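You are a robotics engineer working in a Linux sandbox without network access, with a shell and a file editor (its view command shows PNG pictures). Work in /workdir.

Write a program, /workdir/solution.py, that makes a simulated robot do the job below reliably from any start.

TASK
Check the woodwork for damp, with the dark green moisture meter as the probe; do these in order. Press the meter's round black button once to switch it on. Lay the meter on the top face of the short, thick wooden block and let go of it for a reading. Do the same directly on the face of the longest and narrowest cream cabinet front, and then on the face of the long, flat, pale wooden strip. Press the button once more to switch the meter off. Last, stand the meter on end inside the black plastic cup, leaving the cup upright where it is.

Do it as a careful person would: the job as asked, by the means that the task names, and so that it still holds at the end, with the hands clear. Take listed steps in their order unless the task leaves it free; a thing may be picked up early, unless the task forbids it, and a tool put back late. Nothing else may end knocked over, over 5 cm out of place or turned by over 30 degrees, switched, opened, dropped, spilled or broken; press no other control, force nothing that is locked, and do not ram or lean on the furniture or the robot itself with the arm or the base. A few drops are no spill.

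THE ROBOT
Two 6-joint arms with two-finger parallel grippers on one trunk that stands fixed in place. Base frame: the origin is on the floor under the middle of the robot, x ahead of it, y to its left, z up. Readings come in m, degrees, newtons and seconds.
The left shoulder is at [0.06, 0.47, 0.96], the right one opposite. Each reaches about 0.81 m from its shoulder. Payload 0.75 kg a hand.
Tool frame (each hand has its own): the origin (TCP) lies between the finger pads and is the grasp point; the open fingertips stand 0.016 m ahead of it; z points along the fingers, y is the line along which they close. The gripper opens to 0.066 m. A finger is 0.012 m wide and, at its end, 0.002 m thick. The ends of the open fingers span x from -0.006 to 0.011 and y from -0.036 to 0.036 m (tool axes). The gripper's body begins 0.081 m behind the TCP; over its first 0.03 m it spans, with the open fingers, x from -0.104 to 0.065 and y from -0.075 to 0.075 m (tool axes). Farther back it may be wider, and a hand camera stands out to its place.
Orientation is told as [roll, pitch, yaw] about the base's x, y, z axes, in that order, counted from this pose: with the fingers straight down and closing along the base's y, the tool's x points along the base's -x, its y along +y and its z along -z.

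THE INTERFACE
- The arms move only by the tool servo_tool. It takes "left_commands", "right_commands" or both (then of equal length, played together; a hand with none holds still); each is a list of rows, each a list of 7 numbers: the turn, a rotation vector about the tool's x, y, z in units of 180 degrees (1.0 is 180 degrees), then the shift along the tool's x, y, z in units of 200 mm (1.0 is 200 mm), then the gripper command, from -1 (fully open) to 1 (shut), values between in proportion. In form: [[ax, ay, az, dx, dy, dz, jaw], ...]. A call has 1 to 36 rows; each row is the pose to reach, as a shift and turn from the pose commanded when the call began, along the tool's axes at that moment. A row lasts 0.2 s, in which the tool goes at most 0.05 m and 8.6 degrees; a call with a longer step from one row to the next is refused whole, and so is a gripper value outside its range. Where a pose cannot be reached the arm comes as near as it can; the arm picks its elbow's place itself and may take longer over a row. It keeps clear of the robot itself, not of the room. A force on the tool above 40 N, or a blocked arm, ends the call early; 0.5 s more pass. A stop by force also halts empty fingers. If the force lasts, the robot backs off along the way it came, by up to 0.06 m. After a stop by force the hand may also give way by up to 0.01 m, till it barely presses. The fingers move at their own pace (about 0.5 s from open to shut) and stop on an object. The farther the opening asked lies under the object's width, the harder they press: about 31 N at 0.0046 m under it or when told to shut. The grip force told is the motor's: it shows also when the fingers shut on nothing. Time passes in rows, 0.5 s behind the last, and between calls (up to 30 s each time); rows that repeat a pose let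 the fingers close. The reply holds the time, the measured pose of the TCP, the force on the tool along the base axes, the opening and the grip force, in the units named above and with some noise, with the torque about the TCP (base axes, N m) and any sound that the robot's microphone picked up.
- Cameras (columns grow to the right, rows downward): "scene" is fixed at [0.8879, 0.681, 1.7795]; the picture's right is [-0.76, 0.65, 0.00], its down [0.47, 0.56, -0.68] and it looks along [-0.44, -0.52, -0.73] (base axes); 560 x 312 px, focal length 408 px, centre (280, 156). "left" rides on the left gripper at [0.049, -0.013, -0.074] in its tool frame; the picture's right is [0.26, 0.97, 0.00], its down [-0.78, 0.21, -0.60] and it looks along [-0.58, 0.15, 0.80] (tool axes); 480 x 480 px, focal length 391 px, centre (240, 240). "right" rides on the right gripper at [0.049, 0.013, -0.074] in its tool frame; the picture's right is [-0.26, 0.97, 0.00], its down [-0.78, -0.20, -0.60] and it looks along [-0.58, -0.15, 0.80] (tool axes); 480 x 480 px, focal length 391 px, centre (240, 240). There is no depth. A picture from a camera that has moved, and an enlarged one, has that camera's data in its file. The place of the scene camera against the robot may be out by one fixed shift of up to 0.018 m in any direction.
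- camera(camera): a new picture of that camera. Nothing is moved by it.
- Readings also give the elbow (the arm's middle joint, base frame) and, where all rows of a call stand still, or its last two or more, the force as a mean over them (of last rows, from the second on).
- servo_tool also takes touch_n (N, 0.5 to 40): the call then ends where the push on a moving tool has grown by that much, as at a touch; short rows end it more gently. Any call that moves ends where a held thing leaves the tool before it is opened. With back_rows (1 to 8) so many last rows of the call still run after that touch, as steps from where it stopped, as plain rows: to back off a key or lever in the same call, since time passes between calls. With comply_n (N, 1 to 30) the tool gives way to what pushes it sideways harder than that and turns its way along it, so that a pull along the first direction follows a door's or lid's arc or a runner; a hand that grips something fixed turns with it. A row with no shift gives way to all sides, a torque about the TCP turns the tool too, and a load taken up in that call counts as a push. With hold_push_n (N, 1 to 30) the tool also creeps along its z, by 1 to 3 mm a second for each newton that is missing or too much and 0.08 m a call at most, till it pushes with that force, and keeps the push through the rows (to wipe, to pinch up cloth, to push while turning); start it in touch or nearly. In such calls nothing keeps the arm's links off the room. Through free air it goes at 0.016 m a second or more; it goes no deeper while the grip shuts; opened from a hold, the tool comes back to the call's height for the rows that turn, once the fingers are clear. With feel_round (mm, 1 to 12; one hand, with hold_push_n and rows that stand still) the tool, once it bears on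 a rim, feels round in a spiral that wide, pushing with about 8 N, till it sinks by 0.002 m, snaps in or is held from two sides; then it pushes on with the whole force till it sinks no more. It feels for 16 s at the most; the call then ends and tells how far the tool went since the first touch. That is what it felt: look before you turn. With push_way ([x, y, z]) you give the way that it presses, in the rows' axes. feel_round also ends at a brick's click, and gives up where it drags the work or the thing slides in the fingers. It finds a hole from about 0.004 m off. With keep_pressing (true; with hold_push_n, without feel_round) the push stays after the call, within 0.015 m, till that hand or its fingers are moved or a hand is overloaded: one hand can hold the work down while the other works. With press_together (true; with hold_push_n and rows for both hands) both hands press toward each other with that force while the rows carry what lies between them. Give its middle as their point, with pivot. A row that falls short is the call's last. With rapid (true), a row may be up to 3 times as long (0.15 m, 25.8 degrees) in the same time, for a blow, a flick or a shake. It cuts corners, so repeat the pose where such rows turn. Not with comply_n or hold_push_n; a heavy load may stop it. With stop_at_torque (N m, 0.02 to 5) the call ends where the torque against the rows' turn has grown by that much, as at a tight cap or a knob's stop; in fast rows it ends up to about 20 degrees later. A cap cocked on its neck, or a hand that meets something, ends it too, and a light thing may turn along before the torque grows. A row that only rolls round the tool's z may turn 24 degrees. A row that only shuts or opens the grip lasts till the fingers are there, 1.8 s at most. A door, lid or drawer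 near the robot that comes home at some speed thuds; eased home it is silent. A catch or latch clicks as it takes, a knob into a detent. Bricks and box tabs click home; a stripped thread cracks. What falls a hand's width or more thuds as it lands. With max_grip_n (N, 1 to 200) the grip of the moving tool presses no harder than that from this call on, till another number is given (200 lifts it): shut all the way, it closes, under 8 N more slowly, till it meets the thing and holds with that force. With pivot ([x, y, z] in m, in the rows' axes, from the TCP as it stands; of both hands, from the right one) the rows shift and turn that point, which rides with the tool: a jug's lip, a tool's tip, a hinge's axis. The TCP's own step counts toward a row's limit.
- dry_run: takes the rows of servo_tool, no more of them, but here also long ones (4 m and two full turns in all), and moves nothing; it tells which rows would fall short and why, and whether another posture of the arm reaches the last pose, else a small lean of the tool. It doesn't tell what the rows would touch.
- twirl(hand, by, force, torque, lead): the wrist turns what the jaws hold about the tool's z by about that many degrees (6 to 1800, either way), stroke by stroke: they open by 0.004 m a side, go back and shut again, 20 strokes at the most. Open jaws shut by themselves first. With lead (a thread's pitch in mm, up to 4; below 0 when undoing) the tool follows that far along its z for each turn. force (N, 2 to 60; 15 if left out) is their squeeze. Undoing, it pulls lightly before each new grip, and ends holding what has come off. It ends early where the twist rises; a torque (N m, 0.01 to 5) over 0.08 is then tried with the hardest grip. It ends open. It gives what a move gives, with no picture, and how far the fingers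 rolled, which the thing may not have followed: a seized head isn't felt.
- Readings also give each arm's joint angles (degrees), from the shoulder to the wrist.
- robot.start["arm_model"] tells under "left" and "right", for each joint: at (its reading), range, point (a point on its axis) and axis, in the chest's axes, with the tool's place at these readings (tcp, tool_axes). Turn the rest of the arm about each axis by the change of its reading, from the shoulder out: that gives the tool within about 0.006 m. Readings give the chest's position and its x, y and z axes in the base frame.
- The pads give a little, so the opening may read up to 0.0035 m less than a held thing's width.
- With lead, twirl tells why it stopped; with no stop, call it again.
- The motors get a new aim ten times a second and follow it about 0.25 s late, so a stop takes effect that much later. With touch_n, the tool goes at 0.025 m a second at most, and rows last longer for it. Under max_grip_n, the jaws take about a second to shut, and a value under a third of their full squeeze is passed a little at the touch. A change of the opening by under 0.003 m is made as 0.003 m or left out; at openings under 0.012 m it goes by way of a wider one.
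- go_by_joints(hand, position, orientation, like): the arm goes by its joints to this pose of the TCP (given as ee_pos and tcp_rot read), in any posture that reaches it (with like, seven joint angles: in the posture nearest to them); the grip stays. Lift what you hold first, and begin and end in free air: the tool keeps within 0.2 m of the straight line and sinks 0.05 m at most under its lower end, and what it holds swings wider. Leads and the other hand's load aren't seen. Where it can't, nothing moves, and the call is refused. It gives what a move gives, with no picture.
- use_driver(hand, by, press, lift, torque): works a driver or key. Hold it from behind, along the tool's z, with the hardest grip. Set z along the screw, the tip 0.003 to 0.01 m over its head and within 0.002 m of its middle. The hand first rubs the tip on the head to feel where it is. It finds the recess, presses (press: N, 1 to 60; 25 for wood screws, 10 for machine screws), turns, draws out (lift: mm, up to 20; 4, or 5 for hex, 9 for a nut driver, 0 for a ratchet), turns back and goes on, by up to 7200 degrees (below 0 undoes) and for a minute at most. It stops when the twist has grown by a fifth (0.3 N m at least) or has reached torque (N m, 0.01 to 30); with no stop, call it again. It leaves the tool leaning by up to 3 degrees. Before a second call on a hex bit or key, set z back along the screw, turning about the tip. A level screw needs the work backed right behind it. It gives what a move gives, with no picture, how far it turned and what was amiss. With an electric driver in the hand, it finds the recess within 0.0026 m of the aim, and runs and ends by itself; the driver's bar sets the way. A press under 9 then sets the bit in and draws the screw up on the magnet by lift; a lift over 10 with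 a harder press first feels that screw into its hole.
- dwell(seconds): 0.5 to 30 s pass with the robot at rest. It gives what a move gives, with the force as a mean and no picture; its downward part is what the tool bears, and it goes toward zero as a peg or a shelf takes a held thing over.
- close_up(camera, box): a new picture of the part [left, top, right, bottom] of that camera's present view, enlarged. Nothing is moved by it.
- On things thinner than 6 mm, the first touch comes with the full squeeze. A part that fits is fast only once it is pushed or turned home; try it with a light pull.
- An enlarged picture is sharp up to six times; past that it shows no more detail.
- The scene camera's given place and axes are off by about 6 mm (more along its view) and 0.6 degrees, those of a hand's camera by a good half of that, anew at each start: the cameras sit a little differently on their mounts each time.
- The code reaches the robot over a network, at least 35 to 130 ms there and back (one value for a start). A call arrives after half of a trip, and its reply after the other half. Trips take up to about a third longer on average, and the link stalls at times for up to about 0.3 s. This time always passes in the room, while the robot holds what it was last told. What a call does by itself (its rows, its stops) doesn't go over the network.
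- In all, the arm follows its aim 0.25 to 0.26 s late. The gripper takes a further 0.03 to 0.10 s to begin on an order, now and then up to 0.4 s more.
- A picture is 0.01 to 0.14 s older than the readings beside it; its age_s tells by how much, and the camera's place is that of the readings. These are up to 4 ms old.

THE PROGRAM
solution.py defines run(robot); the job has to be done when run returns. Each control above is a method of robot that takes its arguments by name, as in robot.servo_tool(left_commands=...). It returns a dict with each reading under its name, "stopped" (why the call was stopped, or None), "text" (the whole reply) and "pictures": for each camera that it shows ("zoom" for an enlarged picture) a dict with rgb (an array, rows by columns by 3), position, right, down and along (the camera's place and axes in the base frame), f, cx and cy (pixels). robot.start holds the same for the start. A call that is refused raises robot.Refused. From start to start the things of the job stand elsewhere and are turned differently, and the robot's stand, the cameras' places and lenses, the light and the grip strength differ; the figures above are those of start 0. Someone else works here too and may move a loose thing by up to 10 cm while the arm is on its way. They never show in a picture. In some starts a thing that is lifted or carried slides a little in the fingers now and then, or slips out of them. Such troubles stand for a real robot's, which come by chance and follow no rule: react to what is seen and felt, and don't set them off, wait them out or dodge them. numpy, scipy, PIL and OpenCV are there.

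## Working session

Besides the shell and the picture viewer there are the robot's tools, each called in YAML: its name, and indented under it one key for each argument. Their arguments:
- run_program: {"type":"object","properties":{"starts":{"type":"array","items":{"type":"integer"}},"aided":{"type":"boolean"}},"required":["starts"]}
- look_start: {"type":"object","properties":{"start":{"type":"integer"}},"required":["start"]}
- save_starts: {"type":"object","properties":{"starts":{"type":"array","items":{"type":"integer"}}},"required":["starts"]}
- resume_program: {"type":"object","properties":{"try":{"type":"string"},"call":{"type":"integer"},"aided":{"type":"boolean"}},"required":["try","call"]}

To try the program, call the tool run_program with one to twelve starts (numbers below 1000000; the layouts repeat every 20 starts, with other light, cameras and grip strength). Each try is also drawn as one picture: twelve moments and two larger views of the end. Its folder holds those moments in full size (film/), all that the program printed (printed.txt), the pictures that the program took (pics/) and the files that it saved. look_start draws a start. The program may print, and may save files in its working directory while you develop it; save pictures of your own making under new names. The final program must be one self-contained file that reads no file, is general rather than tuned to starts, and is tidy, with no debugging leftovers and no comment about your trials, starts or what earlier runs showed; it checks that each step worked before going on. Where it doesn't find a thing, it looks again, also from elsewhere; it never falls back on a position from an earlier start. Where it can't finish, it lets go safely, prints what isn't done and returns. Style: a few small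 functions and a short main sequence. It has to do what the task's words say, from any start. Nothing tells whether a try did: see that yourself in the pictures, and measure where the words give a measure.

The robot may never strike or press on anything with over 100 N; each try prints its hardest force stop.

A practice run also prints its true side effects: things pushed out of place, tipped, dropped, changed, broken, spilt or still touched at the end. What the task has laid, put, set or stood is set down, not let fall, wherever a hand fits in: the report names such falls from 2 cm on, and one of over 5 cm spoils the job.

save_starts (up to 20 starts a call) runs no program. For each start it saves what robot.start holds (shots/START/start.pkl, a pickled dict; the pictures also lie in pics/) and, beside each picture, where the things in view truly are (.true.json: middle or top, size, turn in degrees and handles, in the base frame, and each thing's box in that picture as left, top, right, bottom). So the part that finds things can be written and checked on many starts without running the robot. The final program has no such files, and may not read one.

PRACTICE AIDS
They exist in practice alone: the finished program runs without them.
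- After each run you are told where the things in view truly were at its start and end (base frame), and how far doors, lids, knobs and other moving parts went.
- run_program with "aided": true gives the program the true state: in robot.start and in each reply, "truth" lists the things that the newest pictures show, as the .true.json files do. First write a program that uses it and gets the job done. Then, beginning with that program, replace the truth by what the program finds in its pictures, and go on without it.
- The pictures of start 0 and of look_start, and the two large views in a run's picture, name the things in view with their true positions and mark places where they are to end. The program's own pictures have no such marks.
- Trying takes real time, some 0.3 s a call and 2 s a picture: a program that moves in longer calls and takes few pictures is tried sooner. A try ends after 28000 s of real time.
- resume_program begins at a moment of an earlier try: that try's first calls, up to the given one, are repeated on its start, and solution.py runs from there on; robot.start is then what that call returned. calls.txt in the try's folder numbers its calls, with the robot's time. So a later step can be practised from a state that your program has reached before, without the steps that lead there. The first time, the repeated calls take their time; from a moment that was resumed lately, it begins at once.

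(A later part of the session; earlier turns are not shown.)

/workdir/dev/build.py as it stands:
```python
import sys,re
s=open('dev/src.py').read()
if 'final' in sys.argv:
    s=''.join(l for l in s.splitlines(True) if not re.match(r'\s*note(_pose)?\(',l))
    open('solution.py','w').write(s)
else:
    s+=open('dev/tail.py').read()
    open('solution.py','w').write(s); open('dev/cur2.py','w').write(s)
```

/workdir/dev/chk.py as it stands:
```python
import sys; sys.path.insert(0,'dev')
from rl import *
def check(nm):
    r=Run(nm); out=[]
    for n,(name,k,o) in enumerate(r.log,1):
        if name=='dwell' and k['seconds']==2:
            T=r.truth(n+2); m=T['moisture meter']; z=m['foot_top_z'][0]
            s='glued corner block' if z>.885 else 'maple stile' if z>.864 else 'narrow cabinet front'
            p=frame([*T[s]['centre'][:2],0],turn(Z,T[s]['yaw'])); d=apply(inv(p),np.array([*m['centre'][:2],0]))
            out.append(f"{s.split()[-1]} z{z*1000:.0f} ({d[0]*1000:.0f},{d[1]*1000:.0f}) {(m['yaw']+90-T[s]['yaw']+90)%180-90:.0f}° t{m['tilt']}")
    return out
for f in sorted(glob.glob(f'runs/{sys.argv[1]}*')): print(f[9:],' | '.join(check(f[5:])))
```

run_program:
  starts: [162,167,161,163,170]
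  aided: true

```text
start 162: the program ran to its end; ended at 344 s after 210 calls; force stops 0; side effects: none; picture: runs/028_start162/film.png
truly, at the start (base frame, m): moisture meter button middle [0.598, -0.352, 0.889], slid to -0.0 (shut 0.0, open 0.004); moisture meter middle [0.584, -0.352, 0.871], turned 89.0 degrees; glued corner block middle [0.731, -0.353, 0.877], turned -73.0 degrees; narrow cabinet front middle [0.405, 0.128, 0.848], turned 88.0 degrees; maple stile middle [0.418, -0.02, 0.859], turned 89.0 degrees; black plastic cup middle [0.555, -0.229, 0.887], turned 90.0 degrees; left hinge arm middle [0.32, -0.77, 0.89], turned to -0.0 degrees (shut 0.0, open 80.0); right hinge arm middle [0.316, -0.389, 0.89], turned to -0.0 degrees (shut 0.0, open 80.0); plain cabinet front middle [0.526, -0.605, 0.829], turned 89.0 degrees
truly, at the end (base frame, m): moisture meter button middle [0.318, 0.12, 0.889], slid to -0.0 (shut 0.0, open 0.004); moisture meter middle [0.317, 0.106, 0.871], turned 179.0 degrees; glued corner block middle [0.731, -0.353, 0.877], turned -73.0 degrees; narrow cabinet front middle [0.405, 0.128, 0.848], turned 88.0 degrees; maple stile middle [0.418, -0.02, 0.859], turned 89.0 degrees; black plastic cup middle [0.555, -0.229, 0.887], turned 90.0 degrees; right hinge arm middle [0.316, -0.389, 0.89], turned to -0.0 degrees (shut 0.0, open 80.0); short cabinet front middle [0.471, 0.042, 0.829], turned 89.0 degrees; hinged cabinet front middle [0.553, -0.585, 0.85], turned 91.0 degrees; plain cabinet front middle [0.526, -0.605, 0.829], turned 89.0 degrees
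truly, parts that move: moisture meter button slides from 0 (shut) to 4 (open) mm: -0 at the start, -0 to 3 on the way, -0 at the end; left hinge arm turns from 0 (shut) to 80 (open) degrees: -0 at the start, -0 to -0 on the way, -0 at the end; right hinge arm turns from 0 (shut) to 80 (open) degrees: -0 at the start, -0 to -0 on the way, -0 at the end
[51 103s] MISHAP the meter or the cabinet front is out of reach
flipped [0.584, -0.352, 0.871] 0 [ 0.583 -0.351  0.855]
back [0.584, -0.352, 0.871] 0 [ 0.583 -0.351  0.855]
rail None
panel None
flipped [0.317, 0.082, 0.878] 173 [0.314 0.059 0.856]
back [0.317, 0.106, 0.871] 0 [0.315 0.105 0.856]

start 167: the program ran to its end; ended at 279 s after 161 calls; force stops 1, the hardest at 40 N; side effects: none; picture: runs/028_start167/film.png
truly, at the start (base frame, m): moisture meter button middle [0.465, -0.211, 0.889], slid to -0.0 (shut 0.0, open 0.004); moisture meter middle [0.466, -0.225, 0.871], turned -176.0 degrees; glued corner block middle [0.646, -0.255, 0.877], turned 87.0 degrees; narrow cabinet front middle [0.405, 0.228, 0.848], turned 88.0 degrees; maple stile middle [0.418, 0.08, 0.859], turned 89.0 degrees; black plastic cup middle [0.555, -0.129, 0.887], turned 90.0 degrees; right hinge arm middle [0.316, -0.289, 0.89], turned to -0.0 degrees (shut 0.0, open 80.0); short cabinet front middle [0.471, 0.142, 0.829], turned 89.0 degrees
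truly, at the end (base frame, m): moisture meter button middle [0.404, 0.324, 0.881], slid to -0.0 (shut 0.0, open 0.004); moisture meter middle [0.404, 0.31, 0.863], turned 179.0 degrees; glued corner block middle [0.646, -0.255, 0.877], turned 87.0 degrees; narrow cabinet front middle [0.405, 0.228, 0.848], turned 88.0 degrees; maple stile middle [0.418, 0.08, 0.859], turned 89.0 degrees; black plastic cup middle [0.555, -0.129, 0.887], turned 90.0 degrees; short cabinet front middle [0.471, 0.142, 0.829], turned 89.0 degrees; right hinge arm middle [0.316, -0.289, 0.89], turned to -0.0 degrees (shut 0.0, open 80.0); left hinge arm middle [0.32, -0.67, 0.89], turned to -0.0 degrees (shut 0.0, open 80.0); plain cabinet front middle [0.526, -0.505, 0.829], turned 89.0 degrees; hinged cabinet front middle [0.553, -0.485, 0.85], turned 91.0 degrees
truly, parts that move: moisture meter button slides from 0 (shut) to 4 (open) mm: -0 at the start, -0 to -0 on the way, -0 at the end; right hinge arm turns from 0 (shut) to 80 (open) degrees: -0 at the start, -0 to -0 on the way, -0 at the end; left hinge arm turns from 0 (shut) to 80 (open) degrees: -0 at the start, -0 to -0 on the way, -0 at the end
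[60 134s] MISHAP the fingers do not get down beside the meter
flipped [0.466, -0.225, 0.871] 0 [ 0.469 -0.222  0.857]
back [0.466, -0.225, 0.871] 0 [ 0.469 -0.225  0.856]
rail None
panel None
[152 268s] MISHAP the meter slipped from the fingers
flipped [0.404, 0.31, 0.863] 0 [0.405 0.358 0.86 ]
back [0.404, 0.31, 0.863] 0 [0.4   0.312 0.86 ]

start 161: the program ran to its end; ended at 334 s after 212 calls; force stops 0; side effects: none; picture: runs/028_start161/film.png
truly, at the start (base frame, m): moisture meter button middle [0.409, -0.375, 0.889], slid to -0.0 (shut 0.0, open 0.004); moisture meter middle [0.423, -0.377, 0.871], turned -97.0 degrees; glued corner block middle [0.681, -0.377, 0.877], turned -21.0 degrees; narrow cabinet front middle [0.405, 0.078, 0.848], turned 88.0 degrees; maple stile middle [0.418, -0.069, 0.859], turned 89.0 degrees; black plastic cup middle [0.555, -0.278, 0.887], turned 90.0 degrees; right hinge arm middle [0.317, -0.439, 0.89], turned to -0.0 degrees (shut 0.0, open 80.0)
truly, at the end (base frame, m): moisture meter button middle [0.317, 0.069, 0.889], slid to -0.0 (shut 0.0, open 0.004); moisture meter middle [0.317, 0.083, 0.871], turned -1.0 degrees; glued corner block middle [0.681, -0.377, 0.877], turned -21.0 degrees; narrow cabinet front middle [0.405, 0.078, 0.848], turned 88.0 degrees; maple stile middle [0.418, -0.069, 0.859], turned 89.0 degrees; black plastic cup middle [0.555, -0.278, 0.887], turned 90.0 degrees; right hinge arm middle [0.317, -0.439, 0.89], turned to -0.0 degrees (shut 0.0, open 80.0); short cabinet front middle [0.471, -0.008, 0.829], turned 89.0 degrees
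truly, parts that move: moisture meter button slides from 0 (shut) to 4 (open) mm: -0 at the start, -0 to 2.4 on the way, -0 at the end; right hinge arm turns from 0 (shut) to 80 (open) degrees: -0 at the start, -0 to -0 on the way, -0 at the end; left hinge arm turns from 0 (shut) to 80 (open) degrees: -0 at the start, -0 to -0 on the way, -0 at the end
[51 103s] MISHAP the meter or the cabinet front is out of reach
flipped [0.423, -0.377, 0.871] 0 [ 0.426 -0.378  0.856]
back [0.423, -0.377, 0.871] 0 [ 0.426 -0.378  0.856]
rail None
panel None
flipped [0.317, 0.078, 0.878] 173 [0.307 0.046 0.856]
back [0.317, 0.083, 0.871] 0 [0.306 0.08  0.856]

start 163: the program ran to its end; ended at 449 s after 280 calls; force stops 0; side effects: none; picture: runs/028_start163/film.png
truly, at the start (base frame, m): moisture meter button middle [0.606, -0.287, 0.889], slid to -0.0 (shut 0.0, open 0.004); moisture meter middle [0.62, -0.289, 0.871], turned -97.0 degrees; glued corner block middle [0.73, -0.3, 0.877], turned -94.0 degrees; narrow cabinet front middle [0.455, 0.178, 0.848], turned 88.0 degrees; maple stile middle [0.468, 0.03, 0.859], turned 89.0 degrees; black plastic cup middle [0.605, -0.179, 0.887], turned 90.0 degrees; right hinge arm middle [0.366, -0.339, 0.89], turned to -0.0 degrees (shut 0.0, open 80.0); short cabinet front middle [0.521, 0.092, 0.829], turned 89.0 degrees
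truly, at the end (base frame, m): moisture meter button middle [0.369, 0.055, 0.889], slid to -0.0 (shut 0.0, open 0.004); moisture meter middle [0.369, 0.069, 0.871], turned -1.0 degrees; glued corner block middle [0.73, -0.3, 0.877], turned -94.0 degrees; narrow cabinet front middle [0.454, 0.178, 0.848], turned 88.0 degrees; maple stile middle [0.466, 0.031, 0.859], turned 89.0 degrees; black plastic cup middle [0.605, -0.179, 0.887], turned 90.0 degrees; right hinge arm middle [0.366, -0.339, 0.89], turned to -0.0 degrees (shut 0.0, open 80.0); short cabinet front middle [0.521, 0.092, 0.829], turned 89.0 degrees; left hinge arm middle [0.37, -0.72, 0.89], turned to -0.0 degrees (shut 0.0, open 80.0)
truly, parts that move: moisture meter button slides from 0 (shut) to 4 (open) mm: -0 at the start, -0 to 2.5 on the way, -0 at the end; right hinge arm turns from 0 (shut) to 80 (open) degrees: -0 at the start, -0 to -0 on the way, -0 at the end; left hinge arm turns from 0 (shut) to 80 (open) degrees: -0 at the start, -0 to -0 on the way, -0 at the end
flipped [0.349, -0.074, 0.878] 173 [ 0.357 -0.052  0.858]
[91 161s] MISHAP the meter is not where it was
back [0.35, -0.056, 0.871] 0 [ 0.357 -0.057  0.858]
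rail None
panel None
flipped [0.368, 0.074, 0.878] 173 [0.362 0.053 0.858]
back [0.369, 0.069, 0.871] 0 [0.367 0.07  0.858]

start 170: the program ran to its end; ended at 464 s after 296 calls; force stops 0; side effects: none; picture: runs/028_start170/film.png
truly, at the start (base frame, m): moisture meter button middle [0.438, -0.228, 0.889], slid to -0.0 (shut 0.0, open 0.004); moisture meter middle [0.452, -0.232, 0.871], turned -108.0 degrees; glued corner block middle [0.744, -0.269, 0.877], turned 25.0 degrees; narrow cabinet front middle [0.455, 0.228, 0.848], turned 88.0 degrees; maple stile middle [0.468, 0.08, 0.859], turned 89.0 degrees; black plastic cup middle [0.605, -0.129, 0.887], turned 90.0 degrees; right hinge arm middle [0.366, -0.289, 0.89], turned to -0.0 degrees (shut 0.0, open 80.0); short cabinet front middle [0.521, 0.142, 0.829], turned 89.0 degrees
truly, at the end (base frame, m): moisture meter button middle [0.361, 0.058, 0.889], slid to -0.0 (shut 0.0, open 0.004); moisture meter middle [0.361, 0.072, 0.871], turned -2.0 degrees; glued corner block middle [0.74, -0.269, 0.877], turned 26.0 degrees; narrow cabinet front middle [0.455, 0.228, 0.848], turned 88.0 degrees; maple stile middle [0.468, 0.08, 0.859], turned 89.0 degrees; black plastic cup middle [0.605, -0.129, 0.887], turned 90.0 degrees; short cabinet front middle [0.521, 0.142, 0.829], turned 89.0 degrees; right hinge arm middle [0.363, -0.293, 0.89], turned to 0.7 degrees (shut 0.0, open 80.0)
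truly, parts that move: moisture meter button slides from 0 (shut) to 4 (open) mm: -0 at the start, -0 to 3.3 on the way, -0 at the end; right hinge arm turns from 0 (shut) to 80 (open) degrees: -0 at the start, -0 to 1.4 on the way, 0.7 at the end; left hinge arm turns from 0 (shut) to 80 (open) degrees: -0 at the start, -0 to -0 on the way, -0 at the end
flipped [0.362, -0.076, 0.878] 173 [ 0.365 -0.058  0.856]
back [0.362, -0.09, 0.871] 0 [ 0.367 -0.092  0.855]
rail None
[178 296s] MISHAP the meter slipped from the fingers
panel None
flipped [0.364, 0.072, 0.878] 173 [0.369 0.047 0.856]
back [0.361, 0.072, 0.871] 0 [0.366 0.074 0.856]
```

```bash
cd /workdir; python3 dev/build.py
```

```text
(no output)
```

run_program:
  starts: [162,167,172,173,174,175,176,177,178,179,180,181]
  aided: true

```text
start 162: the program ran to its end; ended at 457 s after 279 calls; force stops 0; side effects: none; picture: runs/029_start162/film.png
truly, at the start (base frame, m): moisture meter button middle [0.598, -0.352, 0.889], slid to -0.0 (shut 0.0, open 0.004); moisture meter middle [0.584, -0.352, 0.871], turned 89.0 degrees; glued corner block middle [0.731, -0.353, 0.877], turned -73.0 degrees; narrow cabinet front middle [0.405, 0.128, 0.848], turned 88.0 degrees; maple stile middle [0.418, -0.02, 0.859], turned 89.0 degrees; black plastic cup middle [0.555, -0.229, 0.887], turned 90.0 degrees; left hinge arm middle [0.32, -0.77, 0.89], turned to -0.0 degrees (shut 0.0, open 80.0); right hinge arm middle [0.316, -0.389, 0.89], turned to -0.0 degrees (shut 0.0, open 80.0); plain cabinet front middle [0.526, -0.605, 0.829], turned 89.0 degrees
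truly, at the end (base frame, m): moisture meter button middle [0.539, -0.221, 0.889], slid to -0.0 (shut 0.0, open 0.004); moisture meter middle [0.553, -0.232, 0.903], turned -130.0 degrees; glued corner block middle [0.731, -0.353, 0.877], turned -73.0 degrees; narrow cabinet front middle [0.405, 0.128, 0.848], turned 88.0 degrees; maple stile middle [0.418, -0.02, 0.859], turned 89.0 degrees; black plastic cup middle [0.553, -0.232, 0.887], turned 90.0 degrees; right hinge arm middle [0.316, -0.389, 0.89], turned to -0.0 degrees (shut 0.0, open 80.0); left hinge arm middle [0.32, -0.77, 0.89], turned to -0.0 degrees (shut 0.0, open 80.0)
truly, parts that move: moisture meter button slides from 0 (shut) to 4 (open) mm: -0 at the start, -0 to -0 on the way, -0 at the end; left hinge arm turns from 0 (shut) to 80 (open) degrees: -0 at the start, -0 to -0 on the way, -0 at the end; right hinge arm turns from 0 (shut) to 80 (open) degrees: -0 at the start, -0 to -0 on the way, -0 at the end

start 167: the program ran to its end; ended at 475 s after 276 calls; force stops 0; side effects: none; picture: runs/029_start167/film.png
truly, at the start (base frame, m): moisture meter button middle [0.465, -0.211, 0.889], slid to -0.0 (shut 0.0, open 0.004); moisture meter middle [0.466, -0.225, 0.871], turned -176.0 degrees; glued corner block middle [0.646, -0.255, 0.877], turned 87.0 degrees; narrow cabinet front middle [0.405, 0.228, 0.848], turned 88.0 degrees; maple stile middle [0.418, 0.08, 0.859], turned 89.0 degrees; black plastic cup middle [0.555, -0.129, 0.887], turned 90.0 degrees; right hinge arm middle [0.316, -0.289, 0.89], turned to -0.0 degrees (shut 0.0, open 80.0); short cabinet front middle [0.471, 0.142, 0.829], turned 89.0 degrees
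truly, at the end (base frame, m): moisture meter button middle [0.545, -0.124, 0.889], slid to -0.0 (shut 0.0, open 0.004); moisture meter middle [0.561, -0.13, 0.903], turned -111.0 degrees; glued corner block middle [0.646, -0.255, 0.877], turned 87.0 degrees; narrow cabinet front middle [0.405, 0.228, 0.848], turned 88.0 degrees; maple stile middle [0.418, 0.08, 0.859], turned 89.0 degrees; black plastic cup middle [0.56, -0.13, 0.887], turned 91.0 degrees; right hinge arm middle [0.316, -0.289, 0.89], turned to -0.0 degrees (shut 0.0, open 80.0); left hinge arm middle [0.32, -0.67, 0.89], turned to -0.0 degrees (shut 0.0, open 80.0); plain cabinet front middle [0.526, -0.505, 0.829], turned 89.0 degrees; hinged cabinet front middle [0.553, -0.485, 0.85], turned 91.0 degrees
truly, parts that move: moisture meter button slides from 0 (shut) to 4 (open) mm: -0 at the start, -0 to -0 on the way, -0 at the end; right hinge arm turns from 0 (shut) to 80 (open) degrees: -0 at the start, -0 to -0 on the way, -0 at the end; left hinge arm turns from 0 (shut) to 80 (open) degrees: -0 at the start, -0 to -0 on the way, -0 at the end

start 172: the program ran to its end; ended at 457 s after 276 calls; force stops 0; side effects: none; picture: runs/029_start172/film.png
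truly, at the start (base frame, m): moisture meter button middle [0.423, -0.27, 0.889], slid to -0.0 (shut 0.0, open 0.004); moisture meter middle [0.409, -0.273, 0.871], turned 103.0 degrees; glued corner block middle [0.723, -0.332, 0.877], turned 4.0 degrees; narrow cabinet front middle [0.405, 0.178, 0.848], turned 88.0 degrees; maple stile middle [0.418, 0.03, 0.859], turned 89.0 degrees; black plastic cup middle [0.555, -0.179, 0.887], turned 90.0 degrees; right hinge arm middle [0.316, -0.339, 0.89], turned to -0.0 degrees (shut 0.0, open 80.0)
truly, at the end (base frame, m): moisture meter button middle [0.539, -0.172, 0.889], slid to -0.0 (shut 0.0, open 0.004); moisture meter middle [0.555, -0.181, 0.903], turned -119.0 degrees; glued corner block middle [0.723, -0.332, 0.877], turned 4.0 degrees; narrow cabinet front middle [0.405, 0.178, 0.848], turned 88.0 degrees; maple stile middle [0.418, 0.03, 0.859], turned 89.0 degrees; black plastic cup middle [0.555, -0.18, 0.887], turned 90.0 degrees; right hinge arm middle [0.316, -0.339, 0.89], turned to -0.0 degrees (shut 0.0, open 80.0); left hinge arm middle [0.32, -0.72, 0.89], turned to -0.0 degrees (shut 0.0, open 80.0); plain cabinet front middle [0.526, -0.555, 0.829], turned 89.0 degrees; hinged cabinet front middle [0.553, -0.535, 0.85], turned 91.0 degrees
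truly, parts that move: moisture meter button slides from 0 (shut) to 4 (open) mm: -0 at the start, -0 to -0 on the way, -0 at the end; right hinge arm turns from 0 (shut) to 80 (open) degrees: -0 at the start, -0 to -0 on the way, -0 at the end; left hinge arm turns from 0 (shut) to 80 (open) degrees: -0 at the start, -0 to -0 on the way, -0 at the end

start 173: the program ran to its end; ended at 459 s after 277 calls; force stops 0; side effects: none; picture: runs/029_start173/film.png
truly, at the start (base frame, m): moisture meter button middle [0.417, -0.354, 0.889], slid to -0.0 (shut 0.0, open 0.004); moisture meter middle [0.41, -0.342, 0.871], turned 30.0 degrees; glued corner block middle [0.725, -0.338, 0.877], turned -35.0 degrees; narrow cabinet front middle [0.405, 0.128, 0.848], turned 88.0 degrees; maple stile middle [0.418, -0.019, 0.859], turned 89.0 degrees; black plastic cup middle [0.555, -0.228, 0.887], turned 90.0 degrees; right hinge arm middle [0.317, -0.389, 0.89], turned to -0.0 degrees (shut 0.0, open 80.0); hinged cabinet front middle [0.553, -0.585, 0.85], turned 91.0 degrees; plain cabinet front middle [0.526, -0.605, 0.829], turned 89.0 degrees
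truly, at the end (base frame, m): moisture meter button middle [0.541, -0.222, 0.889], slid to -0.0 (shut 0.0, open 0.004); moisture meter middle [0.555, -0.233, 0.903], turned -130.0 degrees; glued corner block middle [0.725, -0.338, 0.877], turned -35.0 degrees; narrow cabinet front middle [0.405, 0.128, 0.848], turned 88.0 degrees; maple stile middle [0.418, -0.019, 0.859], turned 89.0 degrees; black plastic cup middle [0.554, -0.233, 0.887], turned 90.0 degrees; right hinge arm middle [0.317, -0.389, 0.89], turned to -0.0 degrees (shut 0.0, open 80.0); left hinge arm middle [0.321, -0.77, 0.89], turned to -0.0 degrees (shut 0.0, open 80.0); hinged cabinet front middle [0.553, -0.585, 0.85], turned 91.0 degrees; plain cabinet front middle [0.526, -0.605, 0.829], turned 89.0 degrees
truly, parts that move: moisture meter button slides from 0 (shut) to 4 (open) mm: -0 at the start, -0 to -0 on the way, -0 at the end; right hinge arm turns from 0 (shut) to 80 (open) degrees: -0 at the start, -0 to -0 on the way, -0 at the end; left hinge arm turns from 0 (shut) to 80 (open) degrees: -0 at the start, -0 to -0 on the way, -0 at the end

start 174: the program ran to its end; ended at 457 s after 273 calls; force stops 0; side effects: none; picture: runs/029_start174/film.png
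truly, at the start (base frame, m): moisture meter button middle [0.419, -0.344, 0.889], slid to -0.0 (shut 0.0, open 0.004); moisture meter middle [0.411, -0.332, 0.871], turned 34.0 degrees; glued corner block middle [0.654, -0.351, 0.877], turned -153.0 degrees; narrow cabinet front middle [0.405, 0.128, 0.848], turned 88.0 degrees; maple stile middle [0.418, -0.02, 0.859], turned 89.0 degrees; black plastic cup middle [0.555, -0.229, 0.887], turned 90.0 degrees; right hinge arm middle [0.316, -0.389, 0.89], turned to -0.0 degrees (shut 0.0, open 80.0)
truly, at the end (base frame, m): moisture meter button middle [0.536, -0.228, 0.889], slid to -0.0 (shut 0.0, open 0.004); moisture meter middle [0.553, -0.23, 0.903], turned -99.0 degrees; glued corner block middle [0.654, -0.351, 0.877], turned -153.0 degrees; narrow cabinet front middle [0.405, 0.128, 0.848], turned 88.0 degrees; maple stile middle [0.418, -0.02, 0.859], turned 89.0 degrees; black plastic cup middle [0.553, -0.23, 0.887], turned 89.0 degrees; right hinge arm middle [0.316, -0.389, 0.89], turned to -0.0 degrees (shut 0.0, open 80.0); left hinge arm middle [0.32, -0.77, 0.89], turned to -0.0 degrees (shut 0.0, open 80.0); hinged cabinet front middle [0.553, -0.585, 0.85], turned 91.0 degrees; plain cabinet front middle [0.526, -0.605, 0.829], turned 89.0 degrees
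truly, parts that move: moisture meter button slides from 0 (shut) to 4 (open) mm: -0 at the start, -0 to -0 on the way, -0 at the end; right hinge arm turns from 0 (shut) to 80 (open) degrees: -0 at the start, -0 to -0 on the way, -0 at the end; left hinge arm turns from 0 (shut) to 80 (open) degrees: -0 at the start, -0 to -0 on the way, -0 at the end

start 175: the program ran to its end; ended at 473 s after 287 calls; force stops 0; side effects: none; picture: runs/029_start175/film.png
truly, at the start (base frame, m): moisture meter button middle [0.4, -0.265, 0.889], slid to -0.0 (shut 0.0, open 0.004); moisture meter middle [0.413, -0.258, 0.871], turned -63.0 degrees; glued corner block middle [0.703, -0.21, 0.877], turned -174.0 degrees; narrow cabinet front middle [0.405, 0.228, 0.848], turned 88.0 degrees; maple stile middle [0.418, 0.08, 0.859], turned 89.0 degrees; black plastic cup middle [0.555, -0.129, 0.887], turned 90.0 degrees; right hinge arm middle [0.316, -0.289, 0.89], turned to -0.0 degrees (shut 0.0, open 80.0); short cabinet front middle [0.471, 0.142, 0.829], turned 89.0 degrees
truly, at the end (base frame, m): moisture meter button middle [0.54, -0.128, 0.917], slid to -0.0 (shut 0.0, open 0.004); moisture meter middle [0.558, -0.128, 0.903], turned 90.0 degrees; glued corner block middle [0.703, -0.21, 0.877], turned -174.0 degrees; narrow cabinet front middle [0.405, 0.228, 0.848], turned 88.0 degrees; maple stile middle [0.418, 0.08, 0.859], turned 89.0 degrees; black plastic cup middle [0.557, -0.128, 0.887], turned 90.0 degrees; right hinge arm middle [0.316, -0.29, 0.89], turned to -0.0 degrees (shut 0.0, open 80.0); left hinge arm middle [0.32, -0.67, 0.89], turned to -0.0 degrees (shut 0.0, open 80.0); plain cabinet front middle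 [0.526, -0.505, 0.829], turned 89.0 degrees; hinged cabinet front middle [0.553, -0.485, 0.85], turned 91.0 degrees
truly, parts that move: moisture meter button slides from 0 (shut) to 4 (open) mm: -0 at the start, -0 to -0 on the way, -0 at the end; right hinge arm turns from 0 (shut) to 80 (open) degrees: -0 at the start, -0 to -0 on the way, -0 at the end; left hinge arm turns from 0 (shut) to 80 (open) degrees: -0 at the start, -0 to -0 on the way, -0 at the end
[70 136s] MISHAP the meter or the block is out of reach

start 176: the program ran to its end; ended at 480 s after 278 calls; force stops 1, the hardest at 40 N; side effects: none; picture: runs/029_start176/film.png
truly, at the start (base frame, m): moisture meter button middle [0.423, -0.358, 0.889], slid to -0.0 (shut 0.0, open 0.004); moisture meter middle [0.424, -0.344, 0.871], turned -5.0 degrees; glued corner block middle [0.734, -0.324, 0.877], turned -134.0 degrees; narrow cabinet front middle [0.405, 0.128, 0.848], turned 88.0 degrees; maple stile middle [0.418, -0.019, 0.859], turned 89.0 degrees; black plastic cup middle [0.555, -0.228, 0.887], turned 90.0 degrees; right hinge arm middle [0.317, -0.389, 0.89], turned to -0.0 degrees (shut 0.0, open 80.0); hinged cabinet front middle [0.553, -0.585, 0.85], turned 91.0 degrees; plain cabinet front middle [0.526, -0.605, 0.829], turned 89.0 degrees; left hinge arm middle [0.321, -0.77, 0.89], turned to -0.0 degrees (shut 0.0, open 80.0)
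truly, at the end (base frame, m): moisture meter button middle [0.535, -0.224, 0.889], slid to -0.0 (shut 0.0, open 0.004); moisture meter middle [0.552, -0.23, 0.903], turned -110.0 degrees; glued corner block middle [0.733, -0.324, 0.877], turned -135.0 degrees; narrow cabinet front middle [0.405, 0.128, 0.848], turned 88.0 degrees; maple stile middle [0.418, -0.019, 0.859], turned 89.0 degrees; black plastic cup middle [0.552, -0.23, 0.887], turned 91.0 degrees; right hinge arm middle [0.317, -0.389, 0.89], turned to -0.0 degrees (shut 0.0, open 80.0); left hinge arm middle [0.321, -0.77, 0.89], turned to -0.0 degrees (shut 0.0, open 80.0); hinged cabinet front middle [0.553, -0.585, 0.85], turned 91.0 degrees; plain cabinet front middle [0.526, -0.605, 0.829], turned 89.0 degrees
truly, parts that move: moisture meter button slides from 0 (shut) to 4 (open) mm: -0 at the start, -0 to -0 on the way, -0 at the end; right hinge arm turns from 0 (shut) to 80 (open) degrees: -0 at the start, -0 to -0 on the way, -0 at the end; left hinge arm turns from 0 (shut) to 80 (open) degrees: -0 at the start, -0 to -0 on the way, -0 at the end

start 177: the program ran to its end; ended at 449 s after 273 calls; force stops 0; side effects: none; picture: runs/029_start177/film.png
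truly, at the start (base frame, m): moisture meter button middle [0.528, -0.28, 0.889], slid to -0.0 (shut 0.0, open 0.004); moisture meter middle [0.514, -0.277, 0.871], turned 78.0 degrees; glued corner block middle [0.704, -0.324, 0.877], turned -171.0 degrees; narrow cabinet front middle [0.455, 0.178, 0.848], turned 88.0 degrees; maple stile middle [0.468, 0.03, 0.859], turned 89.0 degrees; black plastic cup middle [0.605, -0.179, 0.887], turned 90.0 degrees; right hinge arm middle [0.366, -0.339, 0.89], turned to -0.0 degrees (shut 0.0, open 80.0)
truly, at the end (base frame, m): moisture meter button middle [0.588, -0.173, 0.889], slid to -0.0 (shut 0.0, open 0.004); moisture meter middle [0.605, -0.179, 0.903], turned -110.0 degrees; glued corner block middle [0.704, -0.324, 0.877], turned -171.0 degrees; narrow cabinet front middle [0.455, 0.178, 0.848], turned 88.0 degrees; maple stile middle [0.468, 0.03, 0.859], turned 89.0 degrees; black plastic cup middle [0.605, -0.179, 0.887], turned 90.0 degrees; right hinge arm middle [0.366, -0.339, 0.89], turned to -0.0 degrees (shut 0.0, open 80.0); left hinge arm middle [0.37, -0.72, 0.89], turned to -0.0 degrees (shut 0.0, open 80.0)
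truly, parts that move: moisture meter button slides from 0 (shut) to 4 (open) mm: -0 at the start, -0 to -0 on the way, -0 at the end; right hinge arm turns from 0 (shut) to 80 (open) degrees: -0 at the start, -0 to -0 on the way, -0 at the end; left hinge arm turns from 0 (shut) to 80 (open) degrees: -0 at the start, -0 to -0 on the way, -0 at the end

start 178: the program ran to its end; ended at 466 s after 275 calls; force stops 0; side effects: none; picture: runs/029_start178/film.png
truly, at the start (base frame, m): moisture meter button middle [0.428, -0.292, 0.889], slid to -0.0 (shut 0.0, open 0.004); moisture meter middle [0.416, -0.285, 0.871], turned 58.0 degrees; glued corner block middle [0.623, -0.299, 0.877], turned 165.0 degrees; narrow cabinet front middle [0.405, 0.178, 0.848], turned 88.0 degrees; maple stile middle [0.418, 0.031, 0.859], turned 89.0 degrees; black plastic cup middle [0.555, -0.178, 0.887], turned 90.0 degrees; right hinge arm middle [0.317, -0.339, 0.89], turned to -0.0 degrees (shut 0.0, open 80.0); hinged cabinet front middle [0.553, -0.535, 0.85], turned 91.0 degrees; plain cabinet front middle [0.526, -0.555, 0.829], turned 89.0 degrees
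truly, at the end (base frame, m): moisture meter button middle [0.539, -0.174, 0.889], slid to -0.0 (shut 0.0, open 0.004); moisture meter middle [0.554, -0.183, 0.903], turned -120.0 degrees; glued corner block middle [0.623, -0.299, 0.877], turned 165.0 degrees; narrow cabinet front middle [0.405, 0.178, 0.848], turned 88.0 degrees; maple stile middle [0.418, 0.031, 0.859], turned 89.0 degrees; black plastic cup middle [0.555, -0.183, 0.887], turned 88.0 degrees; right hinge arm middle [0.317, -0.339, 0.89], turned to -0.0 degrees (shut 0.0, open 80.0); left hinge arm middle [0.321, -0.72, 0.89], turned to -0.0 degrees (shut 0.0, open 80.0); plain cabinet front middle [0.526, -0.555, 0.829], turned 89.0 degrees; hinged cabinet front middle [0.553, -0.535, 0.85], turned 91.0 degrees
truly, parts that move: moisture meter button slides from 0 (shut) to 4 (open) mm: -0 at the start, -0 to -0 on the way, -0 at the end; right hinge arm turns from 0 (shut) to 80 (open) degrees: -0 at the start, -0 to -0 on the way, -0 at the end; left hinge arm turns from 0 (shut) to 80 (open) degrees: -0 at the start, -0 to -0 on the way, -0 at the end

start 179: the program ran to its end; ended at 469 s after 282 calls; force stops 0; side effects: none; picture: runs/029_start179/film.png
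truly, at the start (base frame, m): moisture meter button middle [0.522, -0.256, 0.889], slid to -0.0 (shut 0.0, open 0.004); moisture meter middle [0.536, -0.256, 0.871], turned -90.0 degrees; glued corner block middle [0.754, -0.274, 0.877], turned -171.0 degrees; narrow cabinet front middle [0.405, 0.228, 0.848], turned 88.0 degrees; maple stile middle [0.418, 0.08, 0.859], turned 89.0 degrees; black plastic cup middle [0.555, -0.129, 0.887], turned 90.0 degrees; right hinge arm middle [0.316, -0.289, 0.89], turned to -0.0 degrees (shut 0.0, open 80.0); short cabinet front middle [0.471, 0.142, 0.829], turned 89.0 degrees; hinged cabinet front middle [0.553, -0.485, 0.85], turned 91.0 degrees; plain cabinet front middle [0.526, -0.505, 0.829], turned 89.0 degrees
truly, at the end (base frame, m): moisture meter button middle [0.535, -0.13, 0.917], slid to -0.0 (shut 0.0, open 0.004); moisture meter middle [0.553, -0.13, 0.903], turned 90.0 degrees; glued corner block middle [0.754, -0.274, 0.877], turned -170.0 degrees; narrow cabinet front middle [0.405, 0.228, 0.848], turned 88.0 degrees; maple stile middle [0.418, 0.08, 0.859], turned 89.0 degrees; black plastic cup middle [0.554, -0.129, 0.887], turned 90.0 degrees; right hinge arm middle [0.316, -0.289, 0.89], turned to -0.0 degrees (shut 0.0, open 80.0); left hinge arm middle [0.32, -0.67, 0.89], turned to -0.0 degrees (shut 0.0, open 80.0); plain cabinet front middle [0.526, -0.505, 0.829], turned 89.0 degrees; hinged cabinet front middle [0.553, -0.485, 0.85], turned 91.0 degrees
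truly, parts that move: moisture meter button slides from 0 (shut) to 4 (open) mm: -0 at the start, -0 to -0 on the way, -0 at the end; right hinge arm turns from 0 (shut) to 80 (open) degrees: -0 at the start, -0 to -0 on the way, -0 at the end; left hinge arm turns from 0 (shut) to 80 (open) degrees: -0 at the start, -0 to -0 on the way, -0 at the end

start 180: the program ran to its end; ended at 455 s after 276 calls; force stops 1, the hardest at 40 N; side effects: none; picture: runs/029_start180/film.png
truly, at the start (base frame, m): moisture meter button middle [0.445, -0.248, 0.889], slid to -0.0 (shut 0.0, open 0.004); moisture meter middle [0.457, -0.256, 0.871], turned -123.0 degrees; glued corner block middle [0.682, -0.27, 0.877], turned -12.0 degrees; narrow cabinet front middle [0.405, 0.228, 0.848], turned 88.0 degrees; maple stile middle [0.418, 0.08, 0.859], turned 89.0 degrees; black plastic cup middle [0.555, -0.129, 0.887], turned 90.0 degrees; right hinge arm middle [0.316, -0.289, 0.89], turned to -0.0 degrees (shut 0.0, open 80.0); short cabinet front middle [0.471, 0.142, 0.829], turned 89.0 degrees
truly, at the end (base frame, m): moisture meter button middle [0.542, -0.129, 0.917], slid to -0.0 (shut 0.0, open 0.004); moisture meter middle [0.56, -0.129, 0.903], turned 90.0 degrees; glued corner block middle [0.682, -0.27, 0.877], turned -11.0 degrees; narrow cabinet front middle [0.405, 0.228, 0.848], turned 88.0 degrees; maple stile middle [0.418, 0.08, 0.859], turned 89.0 degrees; black plastic cup middle [0.559, -0.129, 0.887], turned 91.0 degrees; right hinge arm middle [0.316, -0.289, 0.89], turned to -0.0 degrees (shut 0.0, open 80.0); left hinge arm middle [0.32, -0.67, 0.89], turned to -0.0 degrees (shut 0.0, open 80.0); plain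 cabinet front middle [0.526, -0.505, 0.829], turned 89.0 degrees; hinged cabinet front middle [0.553, -0.485, 0.85], turned 91.0 degrees
truly, parts that move: moisture meter button slides from 0 (shut) to 4 (open) mm: -0 at the start, -0 to 3.7 on the way, -0 at the end; right hinge arm turns from 0 (shut) to 80 (open) degrees: -0 at the start, -0 to -0 on the way, -0 at the end; left hinge arm turns from 0 (shut) to 80 (open) degrees: -0 at the start, -0 to -0 on the way, -0 at the end

start 181: the program ran to its end; ended at 463 s after 286 calls; force stops 0; side effects: none; picture: runs/029_start181/film.png
truly, at the start (base frame, m): moisture meter button middle [0.409, -0.375, 0.889], slid to -0.0 (shut 0.0, open 0.004); moisture meter middle [0.423, -0.377, 0.871], turned -97.0 degrees; glued corner block middle [0.681, -0.377, 0.877], turned -21.0 degrees; narrow cabinet front middle [0.405, 0.078, 0.848], turned 88.0 degrees; maple stile middle [0.418, -0.07, 0.859], turned 89.0 degrees; black plastic cup middle [0.555, -0.279, 0.887], turned 90.0 degrees; right hinge arm middle [0.316, -0.439, 0.89], turned to -0.0 degrees (shut 0.0, open 80.0); short cabinet front middle [0.471, -0.008, 0.829], turned 89.0 degrees
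truly, at the end (base frame, m): moisture meter button middle [0.543, -0.295, 0.917], slid to -0.0 (shut 0.0, open 0.004); moisture meter middle [0.552, -0.279, 0.903], turned 150.0 degrees; glued corner block middle [0.681, -0.377, 0.877], turned -21.0 degrees; narrow cabinet front middle [0.405, 0.078, 0.848], turned 88.0 degrees; maple stile middle [0.418, -0.069, 0.859], turned 89.0 degrees; black plastic cup middle [0.552, -0.279, 0.887], turned 91.0 degrees; right hinge arm middle [0.316, -0.439, 0.89], turned to -0.0 degrees (shut 0.0, open 80.0); left hinge arm middle [0.32, -0.82, 0.89], turned to -0.0 degrees (shut 0.0, open 80.0)
truly, parts that move: moisture meter button slides from 0 (shut) to 4 (open) mm: -0 at the start, -0 to -0 on the way, -0 at the end; right hinge arm turns from 0 (shut) to 80 (open) degrees: -0 at the start, -0 to -0 on the way, -0 at the end; left hinge arm turns from 0 (shut) to 80 (open) degrees: -0 at the start, -0 to -0 on the way, -0 at the end
```

```bash
cd /workdir; python3 dev/chk.py 029; sed -n '/== the reading on the block/,/== the reading on the cab/p' runs/029_start175/notes.txt | cut -c1-170; grep -H "plan right block" runs/02[1-9]*/notes.txt | sed 's/.*start\([0-9]*\).notes.txt:\S* \S* plan right block/\1/' | awk '{print $1%20, $0}' | sort -n | awk '{k=$1; if(c[k]++<2) print}' | cut -c1-120
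```

```text
start162 block z896 (1,3) 75° t0 | front z858 (-128,86) -1° t0 | front z850 (75,1) 0° t0 | stile z869 (22,-1) -1° t0
start167 block z896 (-1,-1) -75° t0 | front z858 (-219,92) -1° t0 | front z850 (79,-0) 0° t0 | stile z869 (-73,-0) 0° t0
start172 block z896 (-20,0) -16° t0 | front z858 (-182,82) 0° t0 | front z850 (78,3) 1° t0 | stile z869 (-29,-1) 0° t0
start173 block z896 (4,1) 15° t0 | front z858 (-142,79) 0° t0 | front z850 (78,-0) 0° t0 | stile z869 (15,-1) 0° t0
start174 block z896 (-1,-0) -1° t0 | front z858 (-122,90) 0° t0 | front z850 (77,-0) 1° t0 | stile z869 (15,1) -1° t0
start175 block z896 (12,2) 18° t0 | front z858 (-241,86) 1° t0 | front z850 (82,3) 0° t0 | stile z869 (-77,2) 0° t0
start176 block z896 (-2,-2) -14° t0 | front z858 (-117,79) 1° t0 | front z850 (77,1) 1° t0 | stile z869 (32,-2) 0° t0
start177 block z896 (-0,-1) -15° t0 | front z858 (-182,85) -1° t0 | front z850 (77,1) 1° t0 | stile z869 (-29,0) 0° t0
start178 block z896 (-1,-2) -1° t0 | front z858 (-181,97) 0° t0 | front z850 (77,2) 0° t0 | stile z869 (-31,-2) 0° t0
start179 block z896 (17,2) -31° t0 | front z858 (-242,100) 1° t0 | front z850 (79,3) 0° t0 | stile z869 (-74,1) 0° t0
start180 block z896 (1,1) 1° t0 | front z858 (-242,85) -1° t0 | front z850 (81,-1) 1° t0 | stile z869 (-77,1) 0° t0
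start181 block z896 (-18,-1) 15° t0 | front z858 (-82,97) 0° t0 | front z850 (78,-1) 1° t0 | stile z869 (55,-0) 1° t0
[64 130s] == the reading on the block
[66 131s] rec meter [0.83]
[66 131s]     meter q 0.70 at [ 0.412 -0.257  0.867] yaw -153 err [-0.2  0.7 -4.1] -0.4 tilt 0
[69 136s] rec block [0.66]
[69 136s]     block q 0.98 at [ 0.703 -0.209  0.875] yaw 6 err [ 0.3  0.8 -1.5] -0.1 tilt 0
[70 136s] MISHAP the meter or the block is out of reach
[75 144s] rec meter [0.84]
[75 144s]     meter q 0.63 at [ 0.412 -0.257  0.867] yaw -153 err [-0.5  0.8 -3.9] -0.2 tilt 0
[75 144s] rec meter [0.63 0.81 0.84 0.69 0.57]
[75 144s]     meter q 0.79 at [ 0.412 -0.258  0.874] yaw -154 err [-0.2  0.2  2.5] -0.8 tilt 0
[78 148s] rec block [0.67]
[78 148s]     block q 0.98 at [ 0.704 -0.209  0.876] yaw 6 err [ 0.5  0.9 -1.3] 0.4 tilt 0
[79 148s] plan right block 20.8 lean 20 tip [ 0.036 -0.     0.009] posture [ 0.59 -0.42 72.18  1.23]
[82 154s]     meter q 0.67 at [ 0.412 -0.257  0.87 ] yaw -152 err [ 0.2  0.9 -1.2] 0.5 tilt 0
[89 164s] sink 5 [-0.2 -0.1 -0.5] [1.3, -0.9, 6.3]
[95 173s] watch block 0.3 0.3 [0. 4.]
[97 174s] hold 0.84 [0.5 0.1 1.7] [-0.2 -0.4 -0.7]
[97 174s]     meter q 0.84 at [ 0.683 -0.214  0.952] yaw -159 err [-1.2  0.2 -0.2] -0.2 tilt 1
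[101 181s] sink -1 [ 1.3 -0.4  1.8] [26.4, 11.3, 11.1]
[109 193s]     meter q 0.83 at [ 0.694 -0.212  0.907] yaw -156 err [ 2.6  0.9 -2. ] 0.0 tilt 0
[109 193s] laid [ 5.  -1.4 -0.7]
[109 193s] == the reading on the cabinet front
0 100 2.2 lean 38 tip [0.    0.    0.009] posture [  0.56 -28.71  49.65  49.76]
0 120 1.8 lean 32 tip [0.    0.    0.009] posture [  0.57 -21.01  58.13  42.24]
1 121 4.7 lean 26 tip [0.    0.    0.009] posture [  0.57 -15.91  63.13  38.47]
1 141 4.5 lean 26 tip [0.    0.    0.009] posture [  0.57 -15.99  63.31  38.71]
2 102 13.9 lean 26 tip [-0.036  0.     0.009] posture [ 0.57 -4.83 58.23 11.  ]
2 122 14.0 lean 26 tip [-0.036  0.     0.009] posture [ 0.57 -5.03 57.97 11.46]
3 103 23.8 lean 45 tip [ 0.036 -0.     0.009] posture [  0.54 -30.03  34.16  42.59]
3 123 26.9 lean 45 tip [ 0.036 -0.     0.009] posture [  0.56 -39.92  47.57  61.98]
4 104 24.2 lean 32 tip [-0.012  0.     0.009] posture [ 0.57 -7.23 50.9  13.61]
4 124 27.0 lean 38 tip [0.    0.    0.009] posture [ 0.57 -9.43 45.35 15.3 ]
5 105 25.5 lean 26 tip [-0.024  0.     0.009] posture [ 0.59 -0.43 64.88  0.98]
5 125 18.6 lean 26 tip [-0.024  0.     0.009] posture [ 0.59 -0.53 64.85  1.22]
6 126 17.7 lean 32 tip [ 0.036 -0.     0.009] posture [  0.57 -19.86  57.    39.54]
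6 146 15.7 lean 32 tip [0.012 0.    0.009] posture [ 0.59 -8.75 58.49 16.68]
7 107 6.6 lean 26 tip [0.    0.    0.009] posture [ 0.56  4.17 55.34 -9.44]
7 127 7.5 lean 20 tip [0.    0.    0.009] posture [ 0.57  2.85 66.55 -8.34]
8 128 10.8 lean 20 tip [0.    0.    0.009] posture [  0.55 -11.81  62.96  36.04]
8 148 12.1 lean 20 tip [0.    0.    0.009] posture [  0.55 -11.78  63.18  35.97]
9 109 16.5 lean 32 tip [-0.012  0.     0.009] posture [ 0.59  2.34 57.14 -4.42]
9 129 10.9 lean 32 tip [0.    0.    0.009] posture [ 0.58  2.39 52.83 -4.5 ]
10 110 38.7 lean 45 tip [ 0.036 -0.     0.009] posture [  0.59 -37.6   57.2   59.32]
10 130 38.3 lean 38 tip [ 0.036 -0.     0.009] posture [  0.58 -20.79  51.61  35.03]
11 131 5.4 lean 20 tip [0.    0.    0.009] posture [ 0.57 -9.42 68.35 28.52]
11 171 5.0 lean 20 tip [0.    0.    0.009] posture [ 0.57 -9.32 68.32 28.19]
12 112 32.6 lean 20 tip [-0.036  0.     0.009] posture [ 0.58 -9.71 70.63 29.54]
12 132 23.3 lean 26 tip [-0.012  0.     0.009] posture [ 0.59 -4.79 64.13 10.97]
13 133 5.5 lean 45 tip [0.    0.    0.009] posture [  0.57 -37.71  48.87  58.22]
13 153 10.4 lean 38 tip [0.    0.    0.009] posture [  0.57 -17.41  46.37  28.7 ]
14 134 3.3 lean 20 tip [0.    0.    0.009] posture [  0.56   6.71  62.48 -19.75]
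14 154 3.2 lean 20 tip [0.    0.    0.009] posture [  0.56   6.33  62.5  -18.59]
15 115 45.3 lean 20 tip [ 0.036 -0.     0.009] posture [ 0.59 -0.68 72.41  1.98]
15 135 35.7 lean 20 tip [ 0.036 -0.     0.009] posture [ 0.59 -0.51 71.9   1.48]
16 136 6.8 lean 38 tip [0.    0.    0.009] posture [  0.58  18.52  49.24 -30.84]
16 156 6.3 lean 38 tip [0.    0.    0.009] posture [  0.58  18.19  49.13 -30.25]
17 117 7.0 lean 32 tip [-0.012  0.     0.009] posture [  0.56 -15.84  51.93  30.54]
17 137 7.6 lean 32 tip [0.    0.    0.009] posture [  0.57 -14.99  54.23  28.98]
18 138 3.7 lean 20 tip [0.012 0.    0.009] posture [  0.57 -12.14  69.17  37.81]
18 178 1.2 lean 20 tip [0.    0.    0.009] posture [  0.56 -12.75  66.85  39.79]
19 119 17.6 lean 45 tip [ 0.024 -0.     0.009] posture [  0.59 -37.87  57.31  59.9 ]
19 139 18.1 lean 45 tip [ 0.024 -0.     0.009] posture [  0.59 -37.83  57.63  59.85]
```

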